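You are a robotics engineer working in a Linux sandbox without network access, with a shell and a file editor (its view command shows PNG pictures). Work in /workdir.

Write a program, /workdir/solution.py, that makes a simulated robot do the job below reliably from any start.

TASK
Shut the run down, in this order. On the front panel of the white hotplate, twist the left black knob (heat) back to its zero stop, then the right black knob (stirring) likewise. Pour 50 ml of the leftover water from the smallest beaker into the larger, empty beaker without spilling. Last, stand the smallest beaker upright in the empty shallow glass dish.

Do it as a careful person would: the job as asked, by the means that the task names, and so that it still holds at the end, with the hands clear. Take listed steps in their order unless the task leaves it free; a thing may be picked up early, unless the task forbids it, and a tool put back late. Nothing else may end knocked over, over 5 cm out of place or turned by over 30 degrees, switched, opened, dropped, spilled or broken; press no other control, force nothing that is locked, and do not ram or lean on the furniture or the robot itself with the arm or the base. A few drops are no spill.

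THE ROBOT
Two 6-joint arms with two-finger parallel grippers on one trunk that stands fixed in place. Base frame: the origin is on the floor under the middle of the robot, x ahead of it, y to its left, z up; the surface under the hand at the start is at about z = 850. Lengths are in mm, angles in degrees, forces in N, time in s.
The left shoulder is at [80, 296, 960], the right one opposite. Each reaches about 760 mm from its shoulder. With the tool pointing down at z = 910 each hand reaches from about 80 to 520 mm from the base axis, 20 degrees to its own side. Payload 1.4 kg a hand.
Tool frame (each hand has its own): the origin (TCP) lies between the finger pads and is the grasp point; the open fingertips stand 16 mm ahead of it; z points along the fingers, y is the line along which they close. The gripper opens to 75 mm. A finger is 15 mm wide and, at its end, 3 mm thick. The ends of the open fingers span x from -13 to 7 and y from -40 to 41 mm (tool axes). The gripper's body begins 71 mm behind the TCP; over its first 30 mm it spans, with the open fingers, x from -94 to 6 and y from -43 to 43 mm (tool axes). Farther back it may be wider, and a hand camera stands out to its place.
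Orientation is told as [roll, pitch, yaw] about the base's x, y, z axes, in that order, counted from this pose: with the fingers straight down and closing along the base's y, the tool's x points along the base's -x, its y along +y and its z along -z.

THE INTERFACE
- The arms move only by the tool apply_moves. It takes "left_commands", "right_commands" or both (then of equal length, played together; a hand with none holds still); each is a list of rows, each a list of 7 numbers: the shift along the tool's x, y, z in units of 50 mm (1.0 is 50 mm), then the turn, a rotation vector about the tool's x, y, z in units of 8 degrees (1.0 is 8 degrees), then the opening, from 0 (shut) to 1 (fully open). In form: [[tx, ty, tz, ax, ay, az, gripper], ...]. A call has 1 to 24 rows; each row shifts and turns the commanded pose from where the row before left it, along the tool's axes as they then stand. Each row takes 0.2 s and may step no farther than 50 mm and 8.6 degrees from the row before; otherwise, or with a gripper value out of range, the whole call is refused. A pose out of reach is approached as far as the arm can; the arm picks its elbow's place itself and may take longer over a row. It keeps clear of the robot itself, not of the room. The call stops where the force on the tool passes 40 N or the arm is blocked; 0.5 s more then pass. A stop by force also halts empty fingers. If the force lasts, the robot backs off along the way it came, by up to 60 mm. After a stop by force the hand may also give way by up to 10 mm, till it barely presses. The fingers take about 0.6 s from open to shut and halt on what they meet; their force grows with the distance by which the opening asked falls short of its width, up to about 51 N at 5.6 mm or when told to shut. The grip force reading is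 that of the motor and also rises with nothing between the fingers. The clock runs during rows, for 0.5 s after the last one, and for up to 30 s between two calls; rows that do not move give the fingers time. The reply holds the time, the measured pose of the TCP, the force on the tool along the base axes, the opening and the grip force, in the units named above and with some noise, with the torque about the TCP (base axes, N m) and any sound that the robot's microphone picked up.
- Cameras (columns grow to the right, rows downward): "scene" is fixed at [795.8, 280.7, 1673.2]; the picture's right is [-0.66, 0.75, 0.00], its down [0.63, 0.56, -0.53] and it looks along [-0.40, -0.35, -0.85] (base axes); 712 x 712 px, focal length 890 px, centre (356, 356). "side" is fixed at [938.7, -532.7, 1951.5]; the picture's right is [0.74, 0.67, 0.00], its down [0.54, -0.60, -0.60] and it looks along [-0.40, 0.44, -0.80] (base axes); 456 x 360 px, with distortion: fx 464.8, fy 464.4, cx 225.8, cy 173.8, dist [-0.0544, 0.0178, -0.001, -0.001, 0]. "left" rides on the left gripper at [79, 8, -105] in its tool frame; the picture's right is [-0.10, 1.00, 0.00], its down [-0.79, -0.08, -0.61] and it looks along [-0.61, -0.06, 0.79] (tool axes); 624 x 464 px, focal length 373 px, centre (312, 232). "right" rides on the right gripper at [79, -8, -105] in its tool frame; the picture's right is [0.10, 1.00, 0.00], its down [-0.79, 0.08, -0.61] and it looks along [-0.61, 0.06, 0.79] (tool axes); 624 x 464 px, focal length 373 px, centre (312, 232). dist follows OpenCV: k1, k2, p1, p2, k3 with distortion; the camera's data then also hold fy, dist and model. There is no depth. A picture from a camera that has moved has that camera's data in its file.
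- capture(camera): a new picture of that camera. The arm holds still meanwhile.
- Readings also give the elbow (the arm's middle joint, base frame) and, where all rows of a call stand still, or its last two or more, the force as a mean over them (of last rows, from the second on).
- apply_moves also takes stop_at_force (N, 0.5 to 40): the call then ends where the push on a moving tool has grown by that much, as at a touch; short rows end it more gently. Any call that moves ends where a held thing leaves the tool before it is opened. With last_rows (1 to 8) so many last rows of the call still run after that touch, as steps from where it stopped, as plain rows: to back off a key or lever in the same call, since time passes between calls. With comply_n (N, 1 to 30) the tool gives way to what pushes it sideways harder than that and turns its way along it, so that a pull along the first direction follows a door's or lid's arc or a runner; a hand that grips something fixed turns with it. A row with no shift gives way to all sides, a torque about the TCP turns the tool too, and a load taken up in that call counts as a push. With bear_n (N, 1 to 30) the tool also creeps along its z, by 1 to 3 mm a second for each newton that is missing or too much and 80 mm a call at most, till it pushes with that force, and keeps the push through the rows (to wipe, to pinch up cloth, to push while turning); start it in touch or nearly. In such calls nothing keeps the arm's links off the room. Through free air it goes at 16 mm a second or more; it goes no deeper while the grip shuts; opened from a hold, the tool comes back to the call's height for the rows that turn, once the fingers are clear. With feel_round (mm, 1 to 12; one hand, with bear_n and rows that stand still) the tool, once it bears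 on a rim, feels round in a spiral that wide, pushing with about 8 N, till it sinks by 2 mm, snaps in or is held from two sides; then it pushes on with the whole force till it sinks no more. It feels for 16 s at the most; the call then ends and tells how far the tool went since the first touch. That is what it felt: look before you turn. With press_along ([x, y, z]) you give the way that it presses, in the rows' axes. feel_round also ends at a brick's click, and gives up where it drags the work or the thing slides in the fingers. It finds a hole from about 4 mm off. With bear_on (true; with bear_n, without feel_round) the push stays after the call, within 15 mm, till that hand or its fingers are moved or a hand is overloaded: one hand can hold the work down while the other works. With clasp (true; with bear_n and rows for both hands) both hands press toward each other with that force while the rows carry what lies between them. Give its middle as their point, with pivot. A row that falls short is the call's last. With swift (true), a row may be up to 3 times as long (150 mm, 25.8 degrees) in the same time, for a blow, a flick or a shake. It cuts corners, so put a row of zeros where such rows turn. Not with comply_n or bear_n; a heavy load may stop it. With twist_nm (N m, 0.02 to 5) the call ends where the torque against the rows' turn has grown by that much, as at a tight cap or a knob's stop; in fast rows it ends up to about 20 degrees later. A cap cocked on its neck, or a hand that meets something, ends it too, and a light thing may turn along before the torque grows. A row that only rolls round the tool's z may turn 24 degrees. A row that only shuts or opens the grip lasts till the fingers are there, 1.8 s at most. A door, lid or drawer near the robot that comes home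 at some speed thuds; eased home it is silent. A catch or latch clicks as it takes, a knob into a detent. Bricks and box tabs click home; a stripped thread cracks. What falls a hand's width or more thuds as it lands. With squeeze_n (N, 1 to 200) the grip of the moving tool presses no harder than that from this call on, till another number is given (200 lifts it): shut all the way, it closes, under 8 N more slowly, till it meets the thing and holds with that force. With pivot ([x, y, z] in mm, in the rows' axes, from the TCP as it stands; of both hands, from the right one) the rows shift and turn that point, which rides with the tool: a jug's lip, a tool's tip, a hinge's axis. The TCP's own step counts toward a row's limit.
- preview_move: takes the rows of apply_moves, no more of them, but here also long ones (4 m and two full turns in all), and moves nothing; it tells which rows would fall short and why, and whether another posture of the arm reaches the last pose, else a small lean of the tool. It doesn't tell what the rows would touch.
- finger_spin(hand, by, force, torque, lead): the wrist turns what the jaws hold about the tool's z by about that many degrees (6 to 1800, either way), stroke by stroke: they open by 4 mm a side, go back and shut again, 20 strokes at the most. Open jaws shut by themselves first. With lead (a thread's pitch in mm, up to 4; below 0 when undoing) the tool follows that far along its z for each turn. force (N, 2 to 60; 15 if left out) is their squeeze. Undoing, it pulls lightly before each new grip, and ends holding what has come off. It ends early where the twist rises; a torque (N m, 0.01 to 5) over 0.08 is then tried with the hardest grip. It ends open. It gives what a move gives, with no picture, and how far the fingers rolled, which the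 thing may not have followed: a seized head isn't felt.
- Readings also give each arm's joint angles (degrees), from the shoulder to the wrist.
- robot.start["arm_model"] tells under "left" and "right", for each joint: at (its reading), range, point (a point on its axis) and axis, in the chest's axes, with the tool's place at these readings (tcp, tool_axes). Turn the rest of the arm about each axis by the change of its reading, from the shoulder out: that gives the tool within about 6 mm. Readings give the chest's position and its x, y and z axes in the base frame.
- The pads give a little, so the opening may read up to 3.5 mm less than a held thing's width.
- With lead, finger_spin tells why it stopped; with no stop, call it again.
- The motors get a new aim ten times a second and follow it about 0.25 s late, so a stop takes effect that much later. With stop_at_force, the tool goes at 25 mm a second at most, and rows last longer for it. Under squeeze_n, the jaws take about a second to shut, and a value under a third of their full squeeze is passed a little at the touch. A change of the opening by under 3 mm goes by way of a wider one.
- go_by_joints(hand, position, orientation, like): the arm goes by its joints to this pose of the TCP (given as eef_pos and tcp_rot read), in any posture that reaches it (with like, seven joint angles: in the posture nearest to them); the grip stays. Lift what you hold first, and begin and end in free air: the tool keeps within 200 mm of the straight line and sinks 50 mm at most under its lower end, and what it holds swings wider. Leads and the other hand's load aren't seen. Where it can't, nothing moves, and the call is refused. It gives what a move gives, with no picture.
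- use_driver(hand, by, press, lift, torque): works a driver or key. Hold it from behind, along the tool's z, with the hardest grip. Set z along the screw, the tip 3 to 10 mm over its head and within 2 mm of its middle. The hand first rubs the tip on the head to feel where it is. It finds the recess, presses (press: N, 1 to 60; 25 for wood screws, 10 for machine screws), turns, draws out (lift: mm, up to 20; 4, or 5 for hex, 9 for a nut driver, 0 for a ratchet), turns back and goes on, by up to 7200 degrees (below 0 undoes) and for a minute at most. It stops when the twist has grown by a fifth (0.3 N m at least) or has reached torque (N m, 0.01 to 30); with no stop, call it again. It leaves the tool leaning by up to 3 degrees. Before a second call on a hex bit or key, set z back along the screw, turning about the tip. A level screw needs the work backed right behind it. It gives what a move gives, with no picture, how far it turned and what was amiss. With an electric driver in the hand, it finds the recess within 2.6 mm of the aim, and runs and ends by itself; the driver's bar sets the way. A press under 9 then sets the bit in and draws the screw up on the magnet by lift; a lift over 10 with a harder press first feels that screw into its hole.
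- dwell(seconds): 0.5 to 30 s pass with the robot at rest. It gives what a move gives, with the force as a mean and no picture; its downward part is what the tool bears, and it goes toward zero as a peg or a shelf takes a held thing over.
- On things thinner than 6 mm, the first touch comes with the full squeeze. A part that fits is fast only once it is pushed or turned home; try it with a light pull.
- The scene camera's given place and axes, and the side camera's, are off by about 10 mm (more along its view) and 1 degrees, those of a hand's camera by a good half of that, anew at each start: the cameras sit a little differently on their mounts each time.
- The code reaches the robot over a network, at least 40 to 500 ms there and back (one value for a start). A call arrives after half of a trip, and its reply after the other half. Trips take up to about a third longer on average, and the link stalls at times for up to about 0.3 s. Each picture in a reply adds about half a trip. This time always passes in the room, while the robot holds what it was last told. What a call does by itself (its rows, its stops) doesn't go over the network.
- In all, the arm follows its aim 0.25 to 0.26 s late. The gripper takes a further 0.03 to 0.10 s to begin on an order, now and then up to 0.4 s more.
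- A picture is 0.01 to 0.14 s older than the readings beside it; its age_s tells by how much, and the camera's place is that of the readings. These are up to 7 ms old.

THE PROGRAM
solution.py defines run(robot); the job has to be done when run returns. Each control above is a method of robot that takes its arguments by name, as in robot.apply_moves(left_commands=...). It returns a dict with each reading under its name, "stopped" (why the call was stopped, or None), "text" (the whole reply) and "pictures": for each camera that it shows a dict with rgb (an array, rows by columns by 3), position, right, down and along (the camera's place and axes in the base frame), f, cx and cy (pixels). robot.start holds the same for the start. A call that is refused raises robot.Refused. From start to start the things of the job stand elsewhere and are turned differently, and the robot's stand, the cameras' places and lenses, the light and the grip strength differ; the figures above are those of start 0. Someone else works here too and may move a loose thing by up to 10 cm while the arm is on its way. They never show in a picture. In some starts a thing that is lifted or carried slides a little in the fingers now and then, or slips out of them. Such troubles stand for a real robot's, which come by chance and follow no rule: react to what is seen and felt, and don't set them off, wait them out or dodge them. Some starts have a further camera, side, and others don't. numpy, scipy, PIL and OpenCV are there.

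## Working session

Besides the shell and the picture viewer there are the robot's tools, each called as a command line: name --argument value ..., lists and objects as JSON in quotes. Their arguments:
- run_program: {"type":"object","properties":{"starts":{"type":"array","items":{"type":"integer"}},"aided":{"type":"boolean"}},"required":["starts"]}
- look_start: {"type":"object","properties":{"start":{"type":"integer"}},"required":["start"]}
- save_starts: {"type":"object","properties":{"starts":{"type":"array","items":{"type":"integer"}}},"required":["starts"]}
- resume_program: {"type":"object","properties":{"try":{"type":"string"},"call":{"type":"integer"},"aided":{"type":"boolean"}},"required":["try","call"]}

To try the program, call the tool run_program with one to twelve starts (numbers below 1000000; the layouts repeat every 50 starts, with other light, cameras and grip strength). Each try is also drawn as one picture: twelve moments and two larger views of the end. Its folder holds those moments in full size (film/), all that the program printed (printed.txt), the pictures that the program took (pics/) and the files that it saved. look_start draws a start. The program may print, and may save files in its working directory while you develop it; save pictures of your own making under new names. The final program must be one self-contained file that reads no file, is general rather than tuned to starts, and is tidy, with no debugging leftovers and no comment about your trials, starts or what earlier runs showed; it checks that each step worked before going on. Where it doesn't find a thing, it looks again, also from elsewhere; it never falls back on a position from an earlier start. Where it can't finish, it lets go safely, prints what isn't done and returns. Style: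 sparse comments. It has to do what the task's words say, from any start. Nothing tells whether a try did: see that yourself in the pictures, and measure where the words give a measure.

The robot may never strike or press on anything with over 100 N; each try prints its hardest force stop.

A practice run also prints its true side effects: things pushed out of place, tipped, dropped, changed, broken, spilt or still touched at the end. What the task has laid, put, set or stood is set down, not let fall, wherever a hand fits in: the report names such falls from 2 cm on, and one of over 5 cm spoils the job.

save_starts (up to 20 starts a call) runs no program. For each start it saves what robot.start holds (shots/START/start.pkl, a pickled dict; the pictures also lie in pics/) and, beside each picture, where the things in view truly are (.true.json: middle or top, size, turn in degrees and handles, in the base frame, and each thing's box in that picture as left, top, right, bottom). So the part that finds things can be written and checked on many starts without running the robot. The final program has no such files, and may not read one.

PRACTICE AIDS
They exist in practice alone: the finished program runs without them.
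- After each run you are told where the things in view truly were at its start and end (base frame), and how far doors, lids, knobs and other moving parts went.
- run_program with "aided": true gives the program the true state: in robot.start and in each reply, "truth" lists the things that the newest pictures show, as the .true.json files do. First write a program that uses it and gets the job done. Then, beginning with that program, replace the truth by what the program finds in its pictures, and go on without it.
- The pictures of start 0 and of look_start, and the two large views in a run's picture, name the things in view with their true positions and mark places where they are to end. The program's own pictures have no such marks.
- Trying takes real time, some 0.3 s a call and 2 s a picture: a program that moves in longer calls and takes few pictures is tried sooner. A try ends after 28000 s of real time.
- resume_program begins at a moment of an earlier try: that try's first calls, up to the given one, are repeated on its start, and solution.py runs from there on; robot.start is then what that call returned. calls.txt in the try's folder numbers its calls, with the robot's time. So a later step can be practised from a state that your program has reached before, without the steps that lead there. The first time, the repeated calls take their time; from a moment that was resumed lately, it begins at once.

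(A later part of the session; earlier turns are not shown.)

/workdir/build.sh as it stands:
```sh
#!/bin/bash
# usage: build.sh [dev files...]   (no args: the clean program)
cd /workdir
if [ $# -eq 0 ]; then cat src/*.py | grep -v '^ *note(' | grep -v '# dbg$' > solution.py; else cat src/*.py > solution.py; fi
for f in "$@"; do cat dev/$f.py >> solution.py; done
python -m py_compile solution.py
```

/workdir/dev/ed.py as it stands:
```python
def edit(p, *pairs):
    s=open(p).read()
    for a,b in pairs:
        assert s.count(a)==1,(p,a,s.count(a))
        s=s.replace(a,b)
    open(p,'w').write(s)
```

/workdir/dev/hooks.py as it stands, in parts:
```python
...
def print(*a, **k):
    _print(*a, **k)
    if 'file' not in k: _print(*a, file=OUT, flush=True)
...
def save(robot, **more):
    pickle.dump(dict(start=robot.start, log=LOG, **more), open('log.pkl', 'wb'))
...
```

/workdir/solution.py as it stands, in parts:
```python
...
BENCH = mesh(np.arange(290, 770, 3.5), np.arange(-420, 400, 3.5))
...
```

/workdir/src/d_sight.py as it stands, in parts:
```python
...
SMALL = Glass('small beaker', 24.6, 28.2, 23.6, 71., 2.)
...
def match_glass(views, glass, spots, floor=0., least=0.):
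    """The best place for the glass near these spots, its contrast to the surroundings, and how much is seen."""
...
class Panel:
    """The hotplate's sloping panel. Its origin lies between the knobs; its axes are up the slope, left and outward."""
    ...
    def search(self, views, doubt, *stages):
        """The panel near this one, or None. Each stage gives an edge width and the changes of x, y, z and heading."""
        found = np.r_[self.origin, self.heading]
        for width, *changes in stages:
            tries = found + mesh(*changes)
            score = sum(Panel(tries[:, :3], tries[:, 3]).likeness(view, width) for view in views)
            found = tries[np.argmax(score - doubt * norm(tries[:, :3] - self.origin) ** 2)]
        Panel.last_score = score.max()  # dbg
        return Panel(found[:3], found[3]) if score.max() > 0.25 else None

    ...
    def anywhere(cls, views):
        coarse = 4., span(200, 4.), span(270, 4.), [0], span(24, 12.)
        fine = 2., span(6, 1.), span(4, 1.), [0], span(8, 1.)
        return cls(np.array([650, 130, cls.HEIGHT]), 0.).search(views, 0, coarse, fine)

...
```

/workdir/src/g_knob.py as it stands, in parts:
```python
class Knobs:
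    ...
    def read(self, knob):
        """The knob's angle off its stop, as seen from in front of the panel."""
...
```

run_program --starts '[288,289,300,301,302,303,304,305,307,308,309,310]' --aided true

```text
start 288: the program ran to its end; ended at 247 s after 152 calls; force stops 0; side effects: none; picture: runs/031_start288/film.png
truly, at the start (base frame, mm): heat knob middle [664.0, 188.0, 922.0], turned to 90.0 degrees (shut 0.0, open 280.0); stirring speed knob middle [664.0, 142.0, 922.0], turned to 90.0 degrees (shut 0.0, open 280.0); small beaker middle [503.0, -15.0, 886.0], turned 163.0 degrees; medium beaker middle [585.0, -168.0, 898.0], turned 34.0 degrees; petri dish middle [417.0, 132.0, 857.0], turned -20.0 degrees; purge tube connector middle [732.0, 165.0, 1019.0], turned -90.0 degrees; hotplate stirrer middle [758.0, 165.0, 1051.0], turned -90.0 degrees; paper strip middle [798.0, -318.0, 850.0], its own corners [[768.0, -46.0, 850.0], [769.0, -590.0, 850.0], [827.0, -590.0, 850.0], [826.0, -46.0, 850.0]], 100% lying open; purge tube middle [765.0, 212.0, 1036.0]; cell stand middle [800.0, 168.0, 953.0], turned -90.0 degrees; vent tube connector middle [798.0, 202.0, 1004.0], turned -90.0 degrees; vent tube middle [802.0, 248.0, 1028.0]; glass cell middle [811.0, 158.0, 988.0], turned -90.0 degrees; cell cap middle [798.0, 165.0, 1024.0], turned -90.0 degrees
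truly, at the end (base frame, mm): heat knob middle [664.0, 188.0, 922.0], turned to 0.0 degrees (shut 0.0, open 280.0); stirring speed knob middle [664.0, 142.0, 922.0], turned to -0.0 degrees (shut 0.0, open 280.0); small beaker middle [417.0, 129.0, 890.0], turned 180.0 degrees; medium beaker middle [585.0, -168.0, 898.0], turned 34.0 degrees; petri dish middle [418.0, 133.0, 857.0], turned -21.0 degrees; purge tube connector middle [732.0, 165.0, 1019.0], turned -90.0 degrees; purge tube middle [765.0, 212.0, 1036.0]
truly, parts that move: heat knob turns from 0 (shut) to 280 (open) degrees: 90 at the start, -0 to 90 on the way, 0 at the end; stirring speed knob turns from 0 (shut) to 280 (open) degrees: 90 at the start, -0 to 90 on the way, -0 at the end; boss head clamp slides from -40 (shut) to 60 (open) mm: -20 at the start, -20 to -20 on the way, -20 at the end; clamp thumb screw turns from 0 (shut) to 180 (open) degrees: 0 at the start, 0 to 0 on the way, 0 at the end
Done, with about 48 ml poured.

start 289: the program ran to its end; ended at 247 s after 142 calls; force stops 0; side effects: none; picture: runs/031_start289/film.png
truly, at the start (base frame, mm): heat knob middle [664.0, 188.0, 922.0], turned to 90.0 degrees (shut 0.0, open 280.0); stirring speed knob middle [664.0, 142.0, 922.0], turned to 90.0 degrees (shut 0.0, open 280.0); small beaker middle [503.0, -122.0, 886.0], turned 131.0 degrees; medium beaker middle [594.0, -216.0, 898.0], turned -4.0 degrees; petri dish middle [448.0, 42.0, 857.0], turned 56.0 degrees; purge tube connector middle [732.0, 165.0, 1019.0], turned -90.0 degrees; hotplate stirrer middle [758.0, 165.0, 1051.0], turned -90.0 degrees; paper strip middle [798.0, -318.0, 850.0], its own corners [[768.0, -46.0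, 850.0], [769.0, -590.0, 850.0], [827.0, -590.0, 850.0], [826.0, -46.0, 850.0]], 100% lying open; purge tube middle [765.0, 212.0, 1036.0]; cell stand middle [800.0, 168.0, 953.0], turned -90.0 degrees; vent tube middle [802.0, 248.0, 1028.0]; glass cell middle [811.0, 158.0, 988.0], turned -90.0 degrees; cell cap middle [798.0, 165.0, 1024.0], turned -90.0 degrees
truly, at the end (base frame, mm): heat knob middle [664.0, 188.0, 922.0], turned to 0.0 degrees (shut 0.0, open 280.0); stirring speed knob middle [664.0, 142.0, 922.0], turned to -0.0 degrees (shut 0.0, open 280.0); small beaker middle [445.0, 40.0, 890.0], turned 146.0 degrees; medium beaker middle [594.0, -216.0, 898.0], turned -4.0 degrees; petri dish middle [448.0, 42.0, 857.0], turned 56.0 degrees; purge tube connector middle [732.0, 165.0, 1019.0], turned -90.0 degrees; purge tube middle [765.0, 212.0, 1036.0]
truly, parts that move: heat knob turns from 0 (shut) to 280 (open) degrees: 90 at the start, -0 to 90 on the way, 0 at the end; stirring speed knob turns from 0 (shut) to 280 (open) degrees: 90 at the start, -0 to 90 on the way, -0 at the end; boss head clamp slides from -40 (shut) to 60 (open) mm: -20 at the start, -20 to -20 on the way, -20 at the end; clamp thumb screw turns from 0 (shut) to 180 (open) degrees: 0 at the start, 0 to 0 on the way, 0 at the end
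Done, with about 48 ml poured.

start 300: the program ran to its end; ended at 267 s after 146 calls; force stops 0; side effects: none; picture: runs/031_start300/film.png
truly, at the start (base frame, mm): heat knob middle [664.0, 138.0, 922.0], turned to 90.0 degrees (shut 0.0, open 280.0); stirring speed knob middle [664.0, 92.0, 922.0], turned to 90.0 degrees (shut 0.0, open 280.0); small beaker middle [510.0, -155.0, 886.0], turned -95.0 degrees; medium beaker middle [529.0, -276.0, 898.0], turned 82.0 degrees; petri dish middle [511.0, -29.0, 857.0], turned 8.0 degrees; red crocodile clip middle [621.0, -521.0, 855.0], turned 0.0 degrees; purge tube connector middle [732.0, 115.0, 1019.0], turned -90.0 degrees; hotplate stirrer middle [758.0, 115.0, 1051.0], turned -90.0 degrees; paper strip middle [798.0, -368.0, 850.0], its own corners [[768.0, -96.0, 850.0], [769.0, -640.0, 850.0], [827.0, -640.0, 850.0], [826.0, -96.0, 850.0]], 100% lying open; purge tube middle [765.0, 162.0, 1036.0]; cell stand middle [800.0, 118.0, 953.0], turned -90.0 degrees; vent tube connector middle [798.0, 152.0, 1004.0], turned -90.0 degrees; glass cell middle [811.0, 108.0, 988.0], turned -90.0 degrees; vent tube middle [802.0, 198.0, 1028.0]; cell cap middle [798.0, 115.0, 1024.0], turned -90.0 degrees
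truly, at the end (base frame, mm): heat knob middle [664.0, 138.0, 922.0], turned to 0.1 degrees (shut 0.0, open 280.0); stirring speed knob middle [664.0, 92.0, 922.0], turned to 0.0 degrees (shut 0.0, open 280.0); small beaker middle [512.0, -29.0, 890.0], turned -63.0 degrees; medium beaker middle [529.0, -276.0, 898.0], turned 82.0 degrees; petri dish middle [512.0, -28.0, 857.0], turned 7.0 degrees; red crocodile clip middle [621.0, -521.0, 855.0], turned 0.0 degrees; purge tube connector middle [732.0, 115.0, 1019.0], turned -90.0 degrees
truly, parts that move: heat knob turns from 0 (shut) to 280 (open) degrees: 90 at the start, -0 to 90.1 on the way, 0.1 at the end; stirring speed knob turns from 0 (shut) to 280 (open) degrees: 90 at the start, -0 to 90 on the way, 0 at the end; boss head clamp slides from -40 (shut) to 60 (open) mm: -20 at the start, -20 to -20 on the way, -20 at the end; clamp thumb screw turns from 0 (shut) to 180 (open) degrees: 0 at the start, 0 to 0 on the way, 0 at the end
Done, with about 47 ml poured.

start 301: the program ran to its end; ended at 249 s after 150 calls; force stops 0; side effects: none; picture: runs/031_start301/film.png
truly, at the start (base frame, mm): heat knob middle [714.0, 138.0, 922.0], turned to 90.0 degrees (shut 0.0, open 280.0); stirring speed knob middle [714.0, 92.0, 922.0], turned to 90.0 degrees (shut 0.0, open 280.0); small beaker middle [572.0, -84.0, 886.0], turned 124.0 degrees; medium beaker middle [612.0, -279.0, 898.0], turned 41.0 degrees; petri dish middle [467.0, 102.0, 857.0], turned 118.0 degrees; red crocodile clip middle [671.0, -521.0, 855.0], turned 0.0 degrees
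truly, at the end (base frame, mm): heat knob middle [714.0, 138.0, 922.0], turned to 0.0 degrees (shut 0.0, open 280.0); stirring speed knob middle [714.0, 92.0, 922.0], turned to 0.1 degrees (shut 0.0, open 280.0); small beaker middle [463.0, 101.0, 890.0], turned 149.0 degrees; medium beaker middle [612.0, -279.0, 898.0], turned 41.0 degrees; petri dish middle [467.0, 102.0, 857.0], turned 118.0 degrees
truly, parts that move: heat knob turns from 0 (shut) to 280 (open) degrees: 90 at the start, -0 to 90 on the way, 0 at the end; stirring speed knob turns from 0 (shut) to 280 (open) degrees: 90 at the start, -0 to 90 on the way, 0.1 at the end; boss head clamp slides from -40 (shut) to 60 (open) mm: -20 at the start, -20 to -20 on the way, -20 at the end; clamp thumb screw turns from 0 (shut) to 180 (open) degrees: 0 at the start, 0 to 0 on the way, 0 at the end
Done, with about 50 ml poured.

start 302: the program ran to its end; ended at 256 s after 144 calls; force stops 0; side effects: none; picture: runs/031_start302/film.png
truly, at the start (base frame, mm): heat knob middle [614.0, 188.0, 922.0], turned to 90.0 degrees (shut 0.0, open 280.0); stirring speed knob middle [614.0, 142.0, 922.0], turned to 90.0 degrees (shut 0.0, open 280.0); small beaker middle [445.0, -19.0, 886.0], turned 65.0 degrees; medium beaker middle [494.0, -251.0, 898.0], turned -166.0 degrees; petri dish middle [464.0, 204.0, 857.0], turned 38.0 degrees; red crocodile clip middle [571.0, -471.0, 855.0], turned 0.0 degrees; purge tube connector middle [682.0, 165.0, 1019.0], turned -90.0 degrees; hotplate stirrer middle [708.0, 165.0, 1051.0], turned -90.0 degrees; purge tube middle [715.0, 212.0, 1036.0]; cell stand middle [750.0, 168.0, 953.0], turned -90.0 degrees; vent tube middle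 [752.0, 248.0, 1028.0]; glass cell middle [761.0, 158.0, 988.0], turned -90.0 degrees; cell cap middle [748.0, 165.0, 1024.0], turned -90.0 degrees; rinse beaker middle [802.0, 300.0, 895.0], turned -108.0 degrees; paper strip middle [748.0, -318.0, 850.0], its own corners [[718.0, -46.0, 850.0], [719.0, -590.0, 850.0], [777.0, -590.0, 850.0], [776.0, -46.0, 850.0]], 100% lying open
truly, at the end (base frame, mm): heat knob middle [614.0, 188.0, 922.0], turned to 0.0 degrees (shut 0.0, open 280.0); stirring speed knob middle [614.0, 142.0, 922.0], turned to -0.0 degrees (shut 0.0, open 280.0); small beaker middle [463.0, 204.0, 890.0], turned 90.0 degrees; medium beaker middle [494.0, -251.0, 898.0], turned -166.0 degrees; petri dish middle [465.0, 205.0, 857.0], turned 38.0 degrees; purge tube connector middle [682.0, 165.0, 1019.0], turned -90.0 degrees; red crocodile clip middle [571.0, -471.0, 855.0], turned 0.0 degrees; purge tube middle [715.0, 212.0, 1036.0]; vent tube connector middle [748.0, 202.0, 1004.0], turned -90.0 degrees; cell cap middle [748.0, 165.0, 1024.0], turned -90.0 degrees; vent tube middle [752.0, 248.0, 1028.0]; hotplate stirrer middle [708.0, 165.0, 1051.0], turned -90.0 degrees; glass cell middle [761.0, 158.0, 988.0], turned -90.0 degrees; cell stand middle [750.0, 168.0, 953.0], turned -90.0 degrees
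truly, parts that move: heat knob turns from 0 (shut) to 280 (open) degrees: 90 at the start, -0 to 90 on the way, 0 at the end; stirring speed knob turns from 0 (shut) to 280 (open) degrees: 90 at the start, -0 to 90 on the way, -0 at the end; boss head clamp slides from -40 (shut) to 60 (open) mm: -20 at the start, -20 to -20 on the way, -20 at the end; clamp thumb screw turns from 0 (shut) to 180 (open) degrees: 0 at the start, 0 to 0 on the way, 0 at the end
Done, with about 52 ml poured.

start 303: the program ran to its end; ended at 238 s after 140 calls; force stops 0; side effects: none; picture: runs/031_start303/film.png
truly, at the start (base frame, mm): heat knob middle [614.0, 188.0, 922.0], turned to 90.0 degrees (shut 0.0, open 280.0); stirring speed knob middle [614.0, 142.0, 922.0], turned to 90.0 degrees (shut 0.0, open 280.0); small beaker middle [406.0, -36.0, 886.0], turned -168.0 degrees; medium beaker middle [455.0, -207.0, 898.0], turned -131.0 degrees; petri dish middle [418.0, 245.0, 857.0], turned -23.0 degrees; red crocodile clip middle [571.0, -471.0, 855.0], turned 0.0 degrees; purge tube connector middle [682.0, 165.0, 1019.0], turned -90.0 degrees; hotplate stirrer middle [708.0, 165.0, 1051.0], turned -90.0 degrees; purge tube middle [715.0, 212.0, 1036.0]; cell stand middle [750.0, 168.0, 953.0], turned -90.0 degrees; vent tube middle [752.0, 248.0, 1028.0]; glass cell middle [761.0, 158.0, 988.0], turned -90.0 degrees; cell cap middle [748.0, 165.0, 1024.0], turned -90.0 degrees; rinse beaker middle [802.0, 300.0, 895.0], turned -108.0 degrees; paper strip middle [748.0, -318.0, 850.0], its own corners [[718.0, -46.0, 850.0], [719.0, -590.0, 850.0], [777.0, -590.0, 850.0], [776.0, -46.0, 850.0]], 100% lying open
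truly, at the end (base frame, mm): heat knob middle [614.0, 188.0, 922.0], turned to 0.0 degrees (shut 0.0, open 280.0); stirring speed knob middle [614.0, 142.0, 922.0], turned to -0.0 degrees (shut 0.0, open 280.0); small beaker middle [416.0, 244.0, 890.0], turned -129.0 degrees; medium beaker middle [455.0, -207.0, 898.0], turned -131.0 degrees; petri dish middle [418.0, 245.0, 857.0], turned -23.0 degrees; red crocodile clip middle [571.0, -471.0, 855.0], turned 0.0 degrees; purge tube connector middle [682.0, 165.0, 1019.0], turned -90.0 degrees; purge tube middle [715.0, 212.0, 1036.0]; vent tube connector middle [748.0, 202.0, 1004.0], turned -90.0 degrees; cell cap middle [748.0, 165.0, 1024.0], turned -90.0 degrees; hotplate stirrer middle [708.0, 165.0, 1051.0], turned -90.0 degrees; vent tube middle [752.0, 248.0, 1028.0]; glass cell middle [761.0, 158.0, 988.0], turned -90.0 degrees
truly, parts that move: heat knob turns from 0 (shut) to 280 (open) degrees: 90 at the start, -0 to 90 on the way, 0 at the end; stirring speed knob turns from 0 (shut) to 280 (open) degrees: 90 at the start, -0 to 90 on the way, -0 at the end; boss head clamp slides from -40 (shut) to 60 (open) mm: -20 at the start, -20 to -20 on the way, -20 at the end; clamp thumb screw turns from 0 (shut) to 180 (open) degrees: 0 at the start, 0 to 0 on the way, 0 at the end
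Done, with about 50 ml poured.

start 304: the program ran to its end; ended at 245 s after 137 calls; force stops 0; side effects: none; picture: runs/031_start304/film.png
truly, at the start (base frame, mm): heat knob middle [614.0, 238.0, 922.0], turned to 90.0 degrees (shut 0.0, open 280.0); stirring speed knob middle [614.0, 192.0, 922.0], turned to 90.0 degrees (shut 0.0, open 280.0); small beaker middle [515.0, 14.0, 886.0], turned 37.0 degrees; medium beaker middle [501.0, -197.0, 898.0], turned -64.0 degrees; petri dish middle [384.0, 56.0, 857.0], turned 149.0 degrees; red crocodile clip middle [571.0, -421.0, 855.0], turned 0.0 degrees; purge tube connector middle [682.0, 215.0, 1019.0], turned -90.0 degrees; hotplate stirrer middle [708.0, 215.0, 1051.0], turned -90.0 degrees; paper strip middle [748.0, -268.0, 850.0], its own corners [[718.0, 4.0, 850.0], [719.0, -540.0, 850.0], [777.0, -540.0, 850.0], [776.0, 4.0, 850.0]], 100% lying open; purge tube middle [715.0, 262.0, 1036.0]; cell stand middle [750.0, 218.0, 953.0], turned -90.0 degrees; glass cell middle [761.0, 208.0, 988.0], turned -90.0 degrees; cell cap middle [748.0, 215.0, 1024.0], turned -90.0 degrees; red lead middle [645.0, -612.0, 852.0]
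truly, at the end (base frame, mm): heat knob middle [614.0, 238.0, 922.0], turned to 0.0 degrees (shut 0.0, open 280.0); stirring speed knob middle [614.0, 192.0, 922.0], turned to -0.0 degrees (shut 0.0, open 280.0); small beaker middle [383.0, 53.0, 890.0], turned 49.0 degrees; medium beaker middle [501.0, -197.0, 898.0], turned -64.0 degrees; petri dish middle [384.0, 56.0, 857.0], turned 149.0 degrees; red crocodile clip middle [571.0, -421.0, 855.0], turned 0.0 degrees; purge tube connector middle [682.0, 215.0, 1019.0], turned -90.0 degrees; purge tube middle [715.0, 262.0, 1036.0]; cell cap middle [748.0, 215.0, 1024.0], turned -90.0 degrees; hotplate stirrer middle [708.0, 215.0, 1051.0], turned -90.0 degrees; vent tube connector middle [748.0, 252.0, 1004.0], turned -90.0 degrees; glass cell middle [761.0, 208.0, 988.0], turned -90.0 degrees; vent tube middle [752.0, 298.0, 1028.0]; cell stand middle [750.0, 218.0, 953.0], turned -90.0 degrees
truly, parts that move: heat knob turns from 0 (shut) to 280 (open) degrees: 90 at the start, -0 to 90.1 on the way, 0 at the end; stirring speed knob turns from 0 (shut) to 280 (open) degrees: 90 at the start, -0 to 90 on the way, -0 at the end; boss head clamp slides from -40 (shut) to 60 (open) mm: -20 at the start, -20 to -20 on the way, -20 at the end; clamp thumb screw turns from 0 (shut) to 180 (open) degrees: 0 at the start, 0 to 0 on the way, 0 at the end
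Done, with about 50 ml poured.

start 305: the program ran to its end; ended at 334 s after 176 calls; force stops 0; side effects: none; picture: runs/031_start305/film.png
truly, at the start (base frame, mm): heat knob middle [714.0, 188.0, 922.0], turned to 90.0 degrees (shut 0.0, open 280.0); stirring speed knob middle [714.0, 142.0, 922.0], turned to 90.0 degrees (shut 0.0, open 280.0); small beaker middle [544.0, -1.0, 886.0], turned 129.0 degrees; medium beaker middle [613.0, -159.0, 898.0], turned 103.0 degrees; petri dish middle [514.0, 202.0, 857.0], turned 110.0 degrees; purge tube connector middle [782.0, 165.0, 1019.0], turned -90.0 degrees; hotplate stirrer middle [808.0, 165.0, 1051.0], turned -90.0 degrees
truly, at the end (base frame, mm): heat knob middle [714.0, 188.0, 922.0], turned to 0.2 degrees (shut 0.0, open 280.0); stirring speed knob middle [714.0, 142.0, 922.0], turned to 0.1 degrees (shut 0.0, open 280.0); small beaker middle [511.0, 199.0, 890.0], turned 145.0 degrees; medium beaker middle [613.0, -159.0, 898.0], turned 103.0 degrees; petri dish middle [514.0, 202.0, 857.0], turned 109.0 degrees; red crocodile clip middle [671.0, -471.0, 855.0], turned 0.0 degrees
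truly, parts that move: heat knob turns from 0 (shut) to 280 (open) degrees: 90 at the start, -0 to 90 on the way, 0.2 at the end; stirring speed knob turns from 0 (shut) to 280 (open) degrees: 90 at the start, -0 to 90 on the way, 0.1 at the end; boss head clamp slides from -40 (shut) to 60 (open) mm: -20 at the start, -20 to -20 on the way, -20 at the end; clamp thumb screw turns from 0 (shut) to 180 (open) degrees: 0 at the start, 0 to 0 on the way, 0 at the end
Done, with about 54 ml poured.

start 307: the program ran to its end; ended at 241 s after 147 calls; force stops 0; side effects: none; picture: runs/031_start307/film.png
truly, at the start (base frame, mm): heat knob middle [664.0, 188.0, 922.0], turned to 90.0 degrees (shut 0.0, open 280.0); stirring speed knob middle [664.0, 142.0, 922.0], turned to 90.0 degrees (shut 0.0, open 280.0); small beaker middle [480.0, -76.0, 886.0], turned 96.0 degrees; medium beaker middle [512.0, -248.0, 898.0], turned 108.0 degrees; petri dish middle [535.0, 172.0, 857.0], turned 27.0 degrees; purge tube connector middle [732.0, 165.0, 1019.0], turned -90.0 degrees; hotplate stirrer middle [758.0, 165.0, 1051.0], turned -90.0 degrees; purge tube middle [765.0, 212.0, 1036.0]; cell stand middle [800.0, 168.0, 953.0], turned -90.0 degrees; vent tube middle [802.0, 248.0, 1028.0]; glass cell middle [811.0, 158.0, 988.0], turned -90.0 degrees; cell cap middle [798.0, 165.0, 1024.0], turned -90.0 degrees
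truly, at the end (base frame, mm): heat knob middle [664.0, 188.0, 922.0], turned to 0.0 degrees (shut 0.0, open 280.0); stirring speed knob middle [664.0, 142.0, 922.0], turned to -0.0 degrees (shut 0.0, open 280.0); small beaker middle [537.0, 174.0, 890.0], turned 113.0 degrees; medium beaker middle [512.0, -248.0, 898.0], turned 108.0 degrees; petri dish middle [536.0, 173.0, 857.0], turned 27.0 degrees; purge tube connector middle [732.0, 165.0, 1019.0], turned -90.0 degrees
truly, parts that move: heat knob turns from 0 (shut) to 280 (open) degrees: 90 at the start, -0 to 90 on the way, 0 at the end; stirring speed knob turns from 0 (shut) to 280 (open) degrees: 90 at the start, -0 to 90 on the way, -0 at the end; boss head clamp slides from -40 (shut) to 60 (open) mm: -20 at the start, -20 to -20 on the way, -20 at the end; clamp thumb screw turns from 0 (shut) to 180 (open) degrees: 0 at the start, 0 to 0 on the way, 0 at the end
Done, with about 52 ml poured.

start 308: the program ran to its end; ended at 337 s after 207 calls; force stops 0; side effects: none; picture: runs/031_start308/film.png
truly, at the start (base frame, mm): heat knob middle [714.0, 238.0, 922.0], turned to 90.0 degrees (shut 0.0, open 280.0); stirring speed knob middle [714.0, 192.0, 922.0], turned to 90.0 degrees (shut 0.0, open 280.0); small beaker middle [659.0, 74.0, 886.0], turned 132.0 degrees; medium beaker middle [613.0, -181.0, 898.0], turned 125.0 degrees; petri dish middle [579.0, 282.0, 857.0], turned 53.0 degrees; red crocodile clip middle [671.0, -421.0, 855.0], turned 0.0 degrees; purge tube connector middle [782.0, 215.0, 1019.0], turned -90.0 degrees; hotplate stirrer middle [808.0, 215.0, 1051.0], turned -90.0 degrees; purge tube middle [815.0, 262.0, 1036.0]
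truly, at the end (base frame, mm): heat knob middle [714.0, 238.0, 922.0], turned to 0.0 degrees (shut 0.0, open 280.0); stirring speed knob middle [714.0, 192.0, 922.0], turned to 0.1 degrees (shut 0.0, open 280.0); small beaker middle [579.0, 282.0, 890.0], turned 160.0 degrees; medium beaker middle [613.0, -181.0, 898.0], turned 125.0 degrees; petri dish middle [579.0, 282.0, 857.0], turned 53.0 degrees; red crocodile clip middle [671.0, -421.0, 855.0], turned 0.0 degrees
truly, parts that move: heat knob turns from 0 (shut) to 280 (open) degrees: 90 at the start, -0 to 90 on the way, 0 at the end; stirring speed knob turns from 0 (shut) to 280 (open) degrees: 90 at the start, -0 to 90 on the way, 0.1 at the end; boss head clamp slides from -40 (shut) to 60 (open) mm: -20 at the start, -20 to -20 on the way, -20 at the end; clamp thumb screw turns from 0 (shut) to 180 (open) degrees: 0 at the start, 0 to 0 on the way, 0 at the end
Done, with about 51 ml poured.

start 309: the program ran to its end; ended at 329 s after 214 calls; force stops 0; side effects: none; picture: runs/031_start309/film.png
truly, at the start (base frame, mm): heat knob middle [714.0, 188.0, 922.0], turned to 90.0 degrees (shut 0.0, open 280.0); stirring speed knob middle [714.0, 142.0, 922.0], turned to 90.0 degrees (shut 0.0, open 280.0); small beaker middle [525.0, -80.0, 886.0], turned 12.0 degrees; medium beaker middle [513.0, -177.0, 898.0], turned -78.0 degrees; petri dish middle [601.0, 151.0, 857.0], turned -36.0 degrees; red crocodile clip middle [671.0, -471.0, 855.0], turned 0.0 degrees; purge tube connector middle [782.0, 165.0, 1019.0], turned -90.0 degrees; hotplate stirrer middle [808.0, 165.0, 1051.0], turned -90.0 degrees
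truly, at the end (base frame, mm): heat knob middle [714.0, 188.0, 922.0], turned to 0.0 degrees (shut 0.0, open 280.0); stirring speed knob middle [714.0, 142.0, 922.0], turned to -0.0 degrees (shut 0.0, open 280.0); small beaker middle [599.0, 154.0, 890.0], turned 103.0 degrees; medium beaker middle [513.0, -177.0, 898.0], turned -78.0 degrees; petri dish middle [601.0, 151.0, 857.0], turned -36.0 degrees; red crocodile clip middle [671.0, -471.0, 855.0], turned 0.0 degrees
truly, parts that move: heat knob turns from 0 (shut) to 280 (open) degrees: 90 at the start, -0 to 90 on the way, 0 at the end; stirring speed knob turns from 0 (shut) to 280 (open) degrees: 90 at the start, -0 to 90 on the way, -0 at the end; boss head clamp slides from -40 (shut) to 60 (open) mm: -20 at the start, -20 to -20 on the way, -20 at the end; clamp thumb screw turns from 0 (shut) to 180 (open) degrees: 0 at the start, 0 to 0 on the way, 0 at the end
Done, with about 51 ml poured.

start 310: the program ran to its end; ended at 235 s after 141 calls; force stops 0; side effects: none; picture: runs/031_start310/film.png
truly, at the start (base frame, mm): heat knob middle [614.0, 188.0, 922.0], turned to 90.0 degrees (shut 0.0, open 280.0); stirring speed knob middle [614.0, 142.0, 922.0], turned to 90.0 degrees (shut 0.0, open 280.0); small beaker middle [466.0, -24.0, 886.0], turned -156.0 degrees; medium beaker middle [450.0, -207.0, 898.0], turned 125.0 degrees; petri dish middle [524.0, 192.0, 857.0], turned -97.0 degrees; purge tube connector middle [682.0, 165.0, 1019.0], turned -90.0 degrees; hotplate stirrer middle [708.0, 165.0, 1051.0], turned -90.0 degrees; purge tube middle [715.0, 212.0, 1036.0]; cell stand middle [750.0, 168.0, 953.0], turned -90.0 degrees; vent tube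 middle [752.0, 248.0, 1028.0]; glass cell middle [761.0, 158.0, 988.0], turned -90.0 degrees; cell cap middle [748.0, 165.0, 1024.0], turned -90.0 degrees; rinse beaker middle [802.0, 300.0, 895.0], turned -108.0 degrees; paper strip middle [748.0, -318.0, 850.0], its own corners [[718.0, -46.0, 850.0], [719.0, -590.0, 850.0], [777.0, -590.0, 850.0], [776.0, -46.0, 850.0]], 100% lying open
truly, at the end (base frame, mm): heat knob middle [614.0, 188.0, 922.0], turned to 0.0 degrees (shut 0.0, open 280.0); stirring speed knob middle [614.0, 142.0, 922.0], turned to -0.0 degrees (shut 0.0, open 280.0); small beaker middle [525.0, 191.0, 890.0], turned -143.0 degrees; medium beaker middle [450.0, -207.0, 898.0], turned 125.0 degrees; petri dish middle [526.0, 194.0, 857.0], turned -97.0 degrees; purge tube connector middle [682.0, 165.0, 1019.0], turned -90.0 degrees; purge tube middle [715.0, 212.0, 1036.0]; hotplate stirrer middle [708.0, 165.0, 1051.0], turned -90.0 degrees; vent tube connector middle [748.0, 202.0, 1004.0], turned -90.0 degrees; cell cap middle [748.0, 165.0, 1024.0], turned -90.0 degrees; vent tube middle [752.0, 248.0, 1028.0]
truly, parts that move: heat knob turns from 0 (shut) to 280 (open) degrees: 90 at the start, -0 to 90 on the way, 0 at the end; stirring speed knob turns from 0 (shut) to 280 (open) degrees: 90 at the start, -0 to 90 on the way, -0 at the end; boss head clamp slides from -40 (shut) to 60 (open) mm: -20 at the start, -20 to -20 on the way, -20 at the end; clamp thumb screw turns from 0 (shut) to 180 (open) degrees: 0 at the start, 0 to 0 on the way, 0 at the end
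Done, with about 49 ml poured.
```

```bash
cd /workdir && cat > dev/pv.py <<'E'
import glob,re,sys,numpy as np
rows=[]
for f in sorted(sum([glob.glob(f'runs/{a}*/trace.txt') for a in sys.argv[1:]],[])):
    T=open(f).read()
    if 'Starting' in T[T.find('  level'):T.rfind('  poured')]: continue
    po=[tuple(map(float,m)) for m in re.findall(r'  poured (\S+) (\S+)',T)]
    if len(po)<2: continue
    ti=[tuple(map(float,m)) for m in re.findall(r'  tilt (\S+) (\S+)',T)]
    ti=[t for t in ti if t[0]>50]
    seen=[tuple(map(float,m)) for m in re.findall(r'  hold .* tilt (\S+) err .* true tilt (\d+)',T)]; seen=[s for s in seen if s[0]>50]
    way=re.findall(r'  pour (\S+) \S+ (\S+)',T)[-1]
    rows.append((f[5:-10],way,po,ti,seen))
E=[]
for n,way,po,ti,seen in rows:
    e=po[1][0]-50; E.append((e,seen[1][0]-ti[1][0],po[1][1]-po[0][1],ti[1][1]-ti[1][0],seen[0][0]-ti[0][0],po[0][1]))
    if abs(e)>2: print(n.ljust(13),*way,'poured',[p[0] for p in po],'lead',[p[1] for p in po],'goal/after/seen',[(t[0],t[1],s[0]) for t,s in zip(ti,seen)])
E=np.array(E); np.set_printoptions(precision=2,suppress=True)
print(len(E),'cols: err ml, tilt miss 2 (seen), lead change, tilt miss 2 (at once), tilt miss 1, lead 1'); print('mean',E.mean(0),'sd',E.std(0)); print('corr with err',np.corrcoef(E.T)[0]); print('corr miss1-miss2',np.corrcoef(E[:,1],E[:,4])[0,1], 'slope lead', np.polyfit(E[:,5],E[:,2]+E[:,5],1))
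np.save('dev/pv.npy',E)
E
python dev/pv.py 021 022 023 024 025 026 027 030 031
```

```text
023_start201  right 45 poured [29.01, 47.29] lead [0.61, -0.9] goal/after/seen [(62.51, 62.36, 62.4), (73.72, 73.46, 73.59)]
023_start210  right 45 poured [30.42, 47.26] lead [1.45, -0.03] goal/after/seen [(62.03, 61.75, 61.75), (72.26, 72.12, 72.11)]
023_start212  left 55 poured [28.65, 46.08] lead [0.72, -1.37] goal/after/seen [(62.63, 62.26, 62.22), (73.75, 73.56, 73.49)]
023_start213  right 45 poured [31.52, 45.91, 53.41] lead [1.96, -0.29, 1.65] goal/after/seen [(62.63, 62.43, 62.4), (72.52, 72.37, 72.31), (74.77, 74.94, 75.02)]
027_start254  right 45 poured [26.41, 52.33] lead [-0.48, 1.08] goal/after/seen [(62.03, 61.77, 61.75), (74.18, 74.05, 74.08)]
027_start256  right 45 poured [31.64, 47.76] lead [1.6, 0.22] goal/after/seen [(62.88, 62.78, 63.06), (73.19, 73.17, 73.19)]
030_start277  right 70 poured [26.67, 52.05] lead [-0.72, 0.06] goal/after/seen [(62.03, 61.92, 62.11), (74.42, 74.65, 74.91)]
030_start283  right 45 poured [29.19, 47.72] lead [0.97, -0.56] goal/after/seen [(62.63, 62.36, 62.24), (73.51, 73.74, 73.64)]
030_start285  left 63 poured [28.33, 52.7] lead [0.6, 2.14] goal/after/seen [(61.67, 61.19, 61.23), (72.66, 72.72, 72.78)]
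031_start289  right -45 poured [26.63, 47.81] lead [-0.24, -1.62] goal/after/seen [(62.75, 62.36, 62.33), (74.87, 74.89, 74.91)]
031_start300  right 45 poured [29.76, 47.43] lead [0.85, -0.51] goal/after/seen [(62.51, 62.49, 62.52), (73.47, 73.28, 73.27)]
031_start305  right 55 poured [24.05, 54.41] lead [-1.78, 1.06] goal/after/seen [(61.91, 61.7, 61.82), (75.34, 75.19, 75.28)]
031_start307  right 45 poured [30.07, 52.35] lead [0.97, 2.38] goal/after/seen [(62.15, 62.16, 62.18), (72.89, 72.92, 72.95)]
76 cols: err ml, tilt miss 2 (seen), lead change, tilt miss 2 (at once), tilt miss 1, lead 1
mean [-0.28 -0.08 -0.08 -0.05 -0.22  0.76] sd [1.42 0.18 0.84 0.19 0.19 1.33]
corr with err [ 1.    0.3   0.98  0.24  0.03 -0.14]
corr miss1-miss2 0.05161297178805967 slope lead [ 0.92 -0.02]
```

```bash
cd /workdir && python - <<'E'
exec(open('dev/ed.py').read())
edit('src/d_sight.py',("return Panel(found[:3], found[3]) if score.max() > 0.25 else None","return Panel(found[:3], found[3]) if np.max(score) > 0.25 else None"))
E
./build.sh && python - <<'E'
exec(open('/workdir/solution.py').read())
print(Panel.anywhere([]), match_glass([], SMALL, BENCH, least=0.8)[1:])
E
grep -cE "note\(|dbg|open\(|truth|pickle" solution.py; cp solution.py good_v2.py; cp -r src keep/src_v2; md5sum solution.py
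```

```text
None (np.float64(-0.1), np.float64(0.0))
0
2ddfa838feb09a019ffd3362c9e1ad8b  solution.py
```

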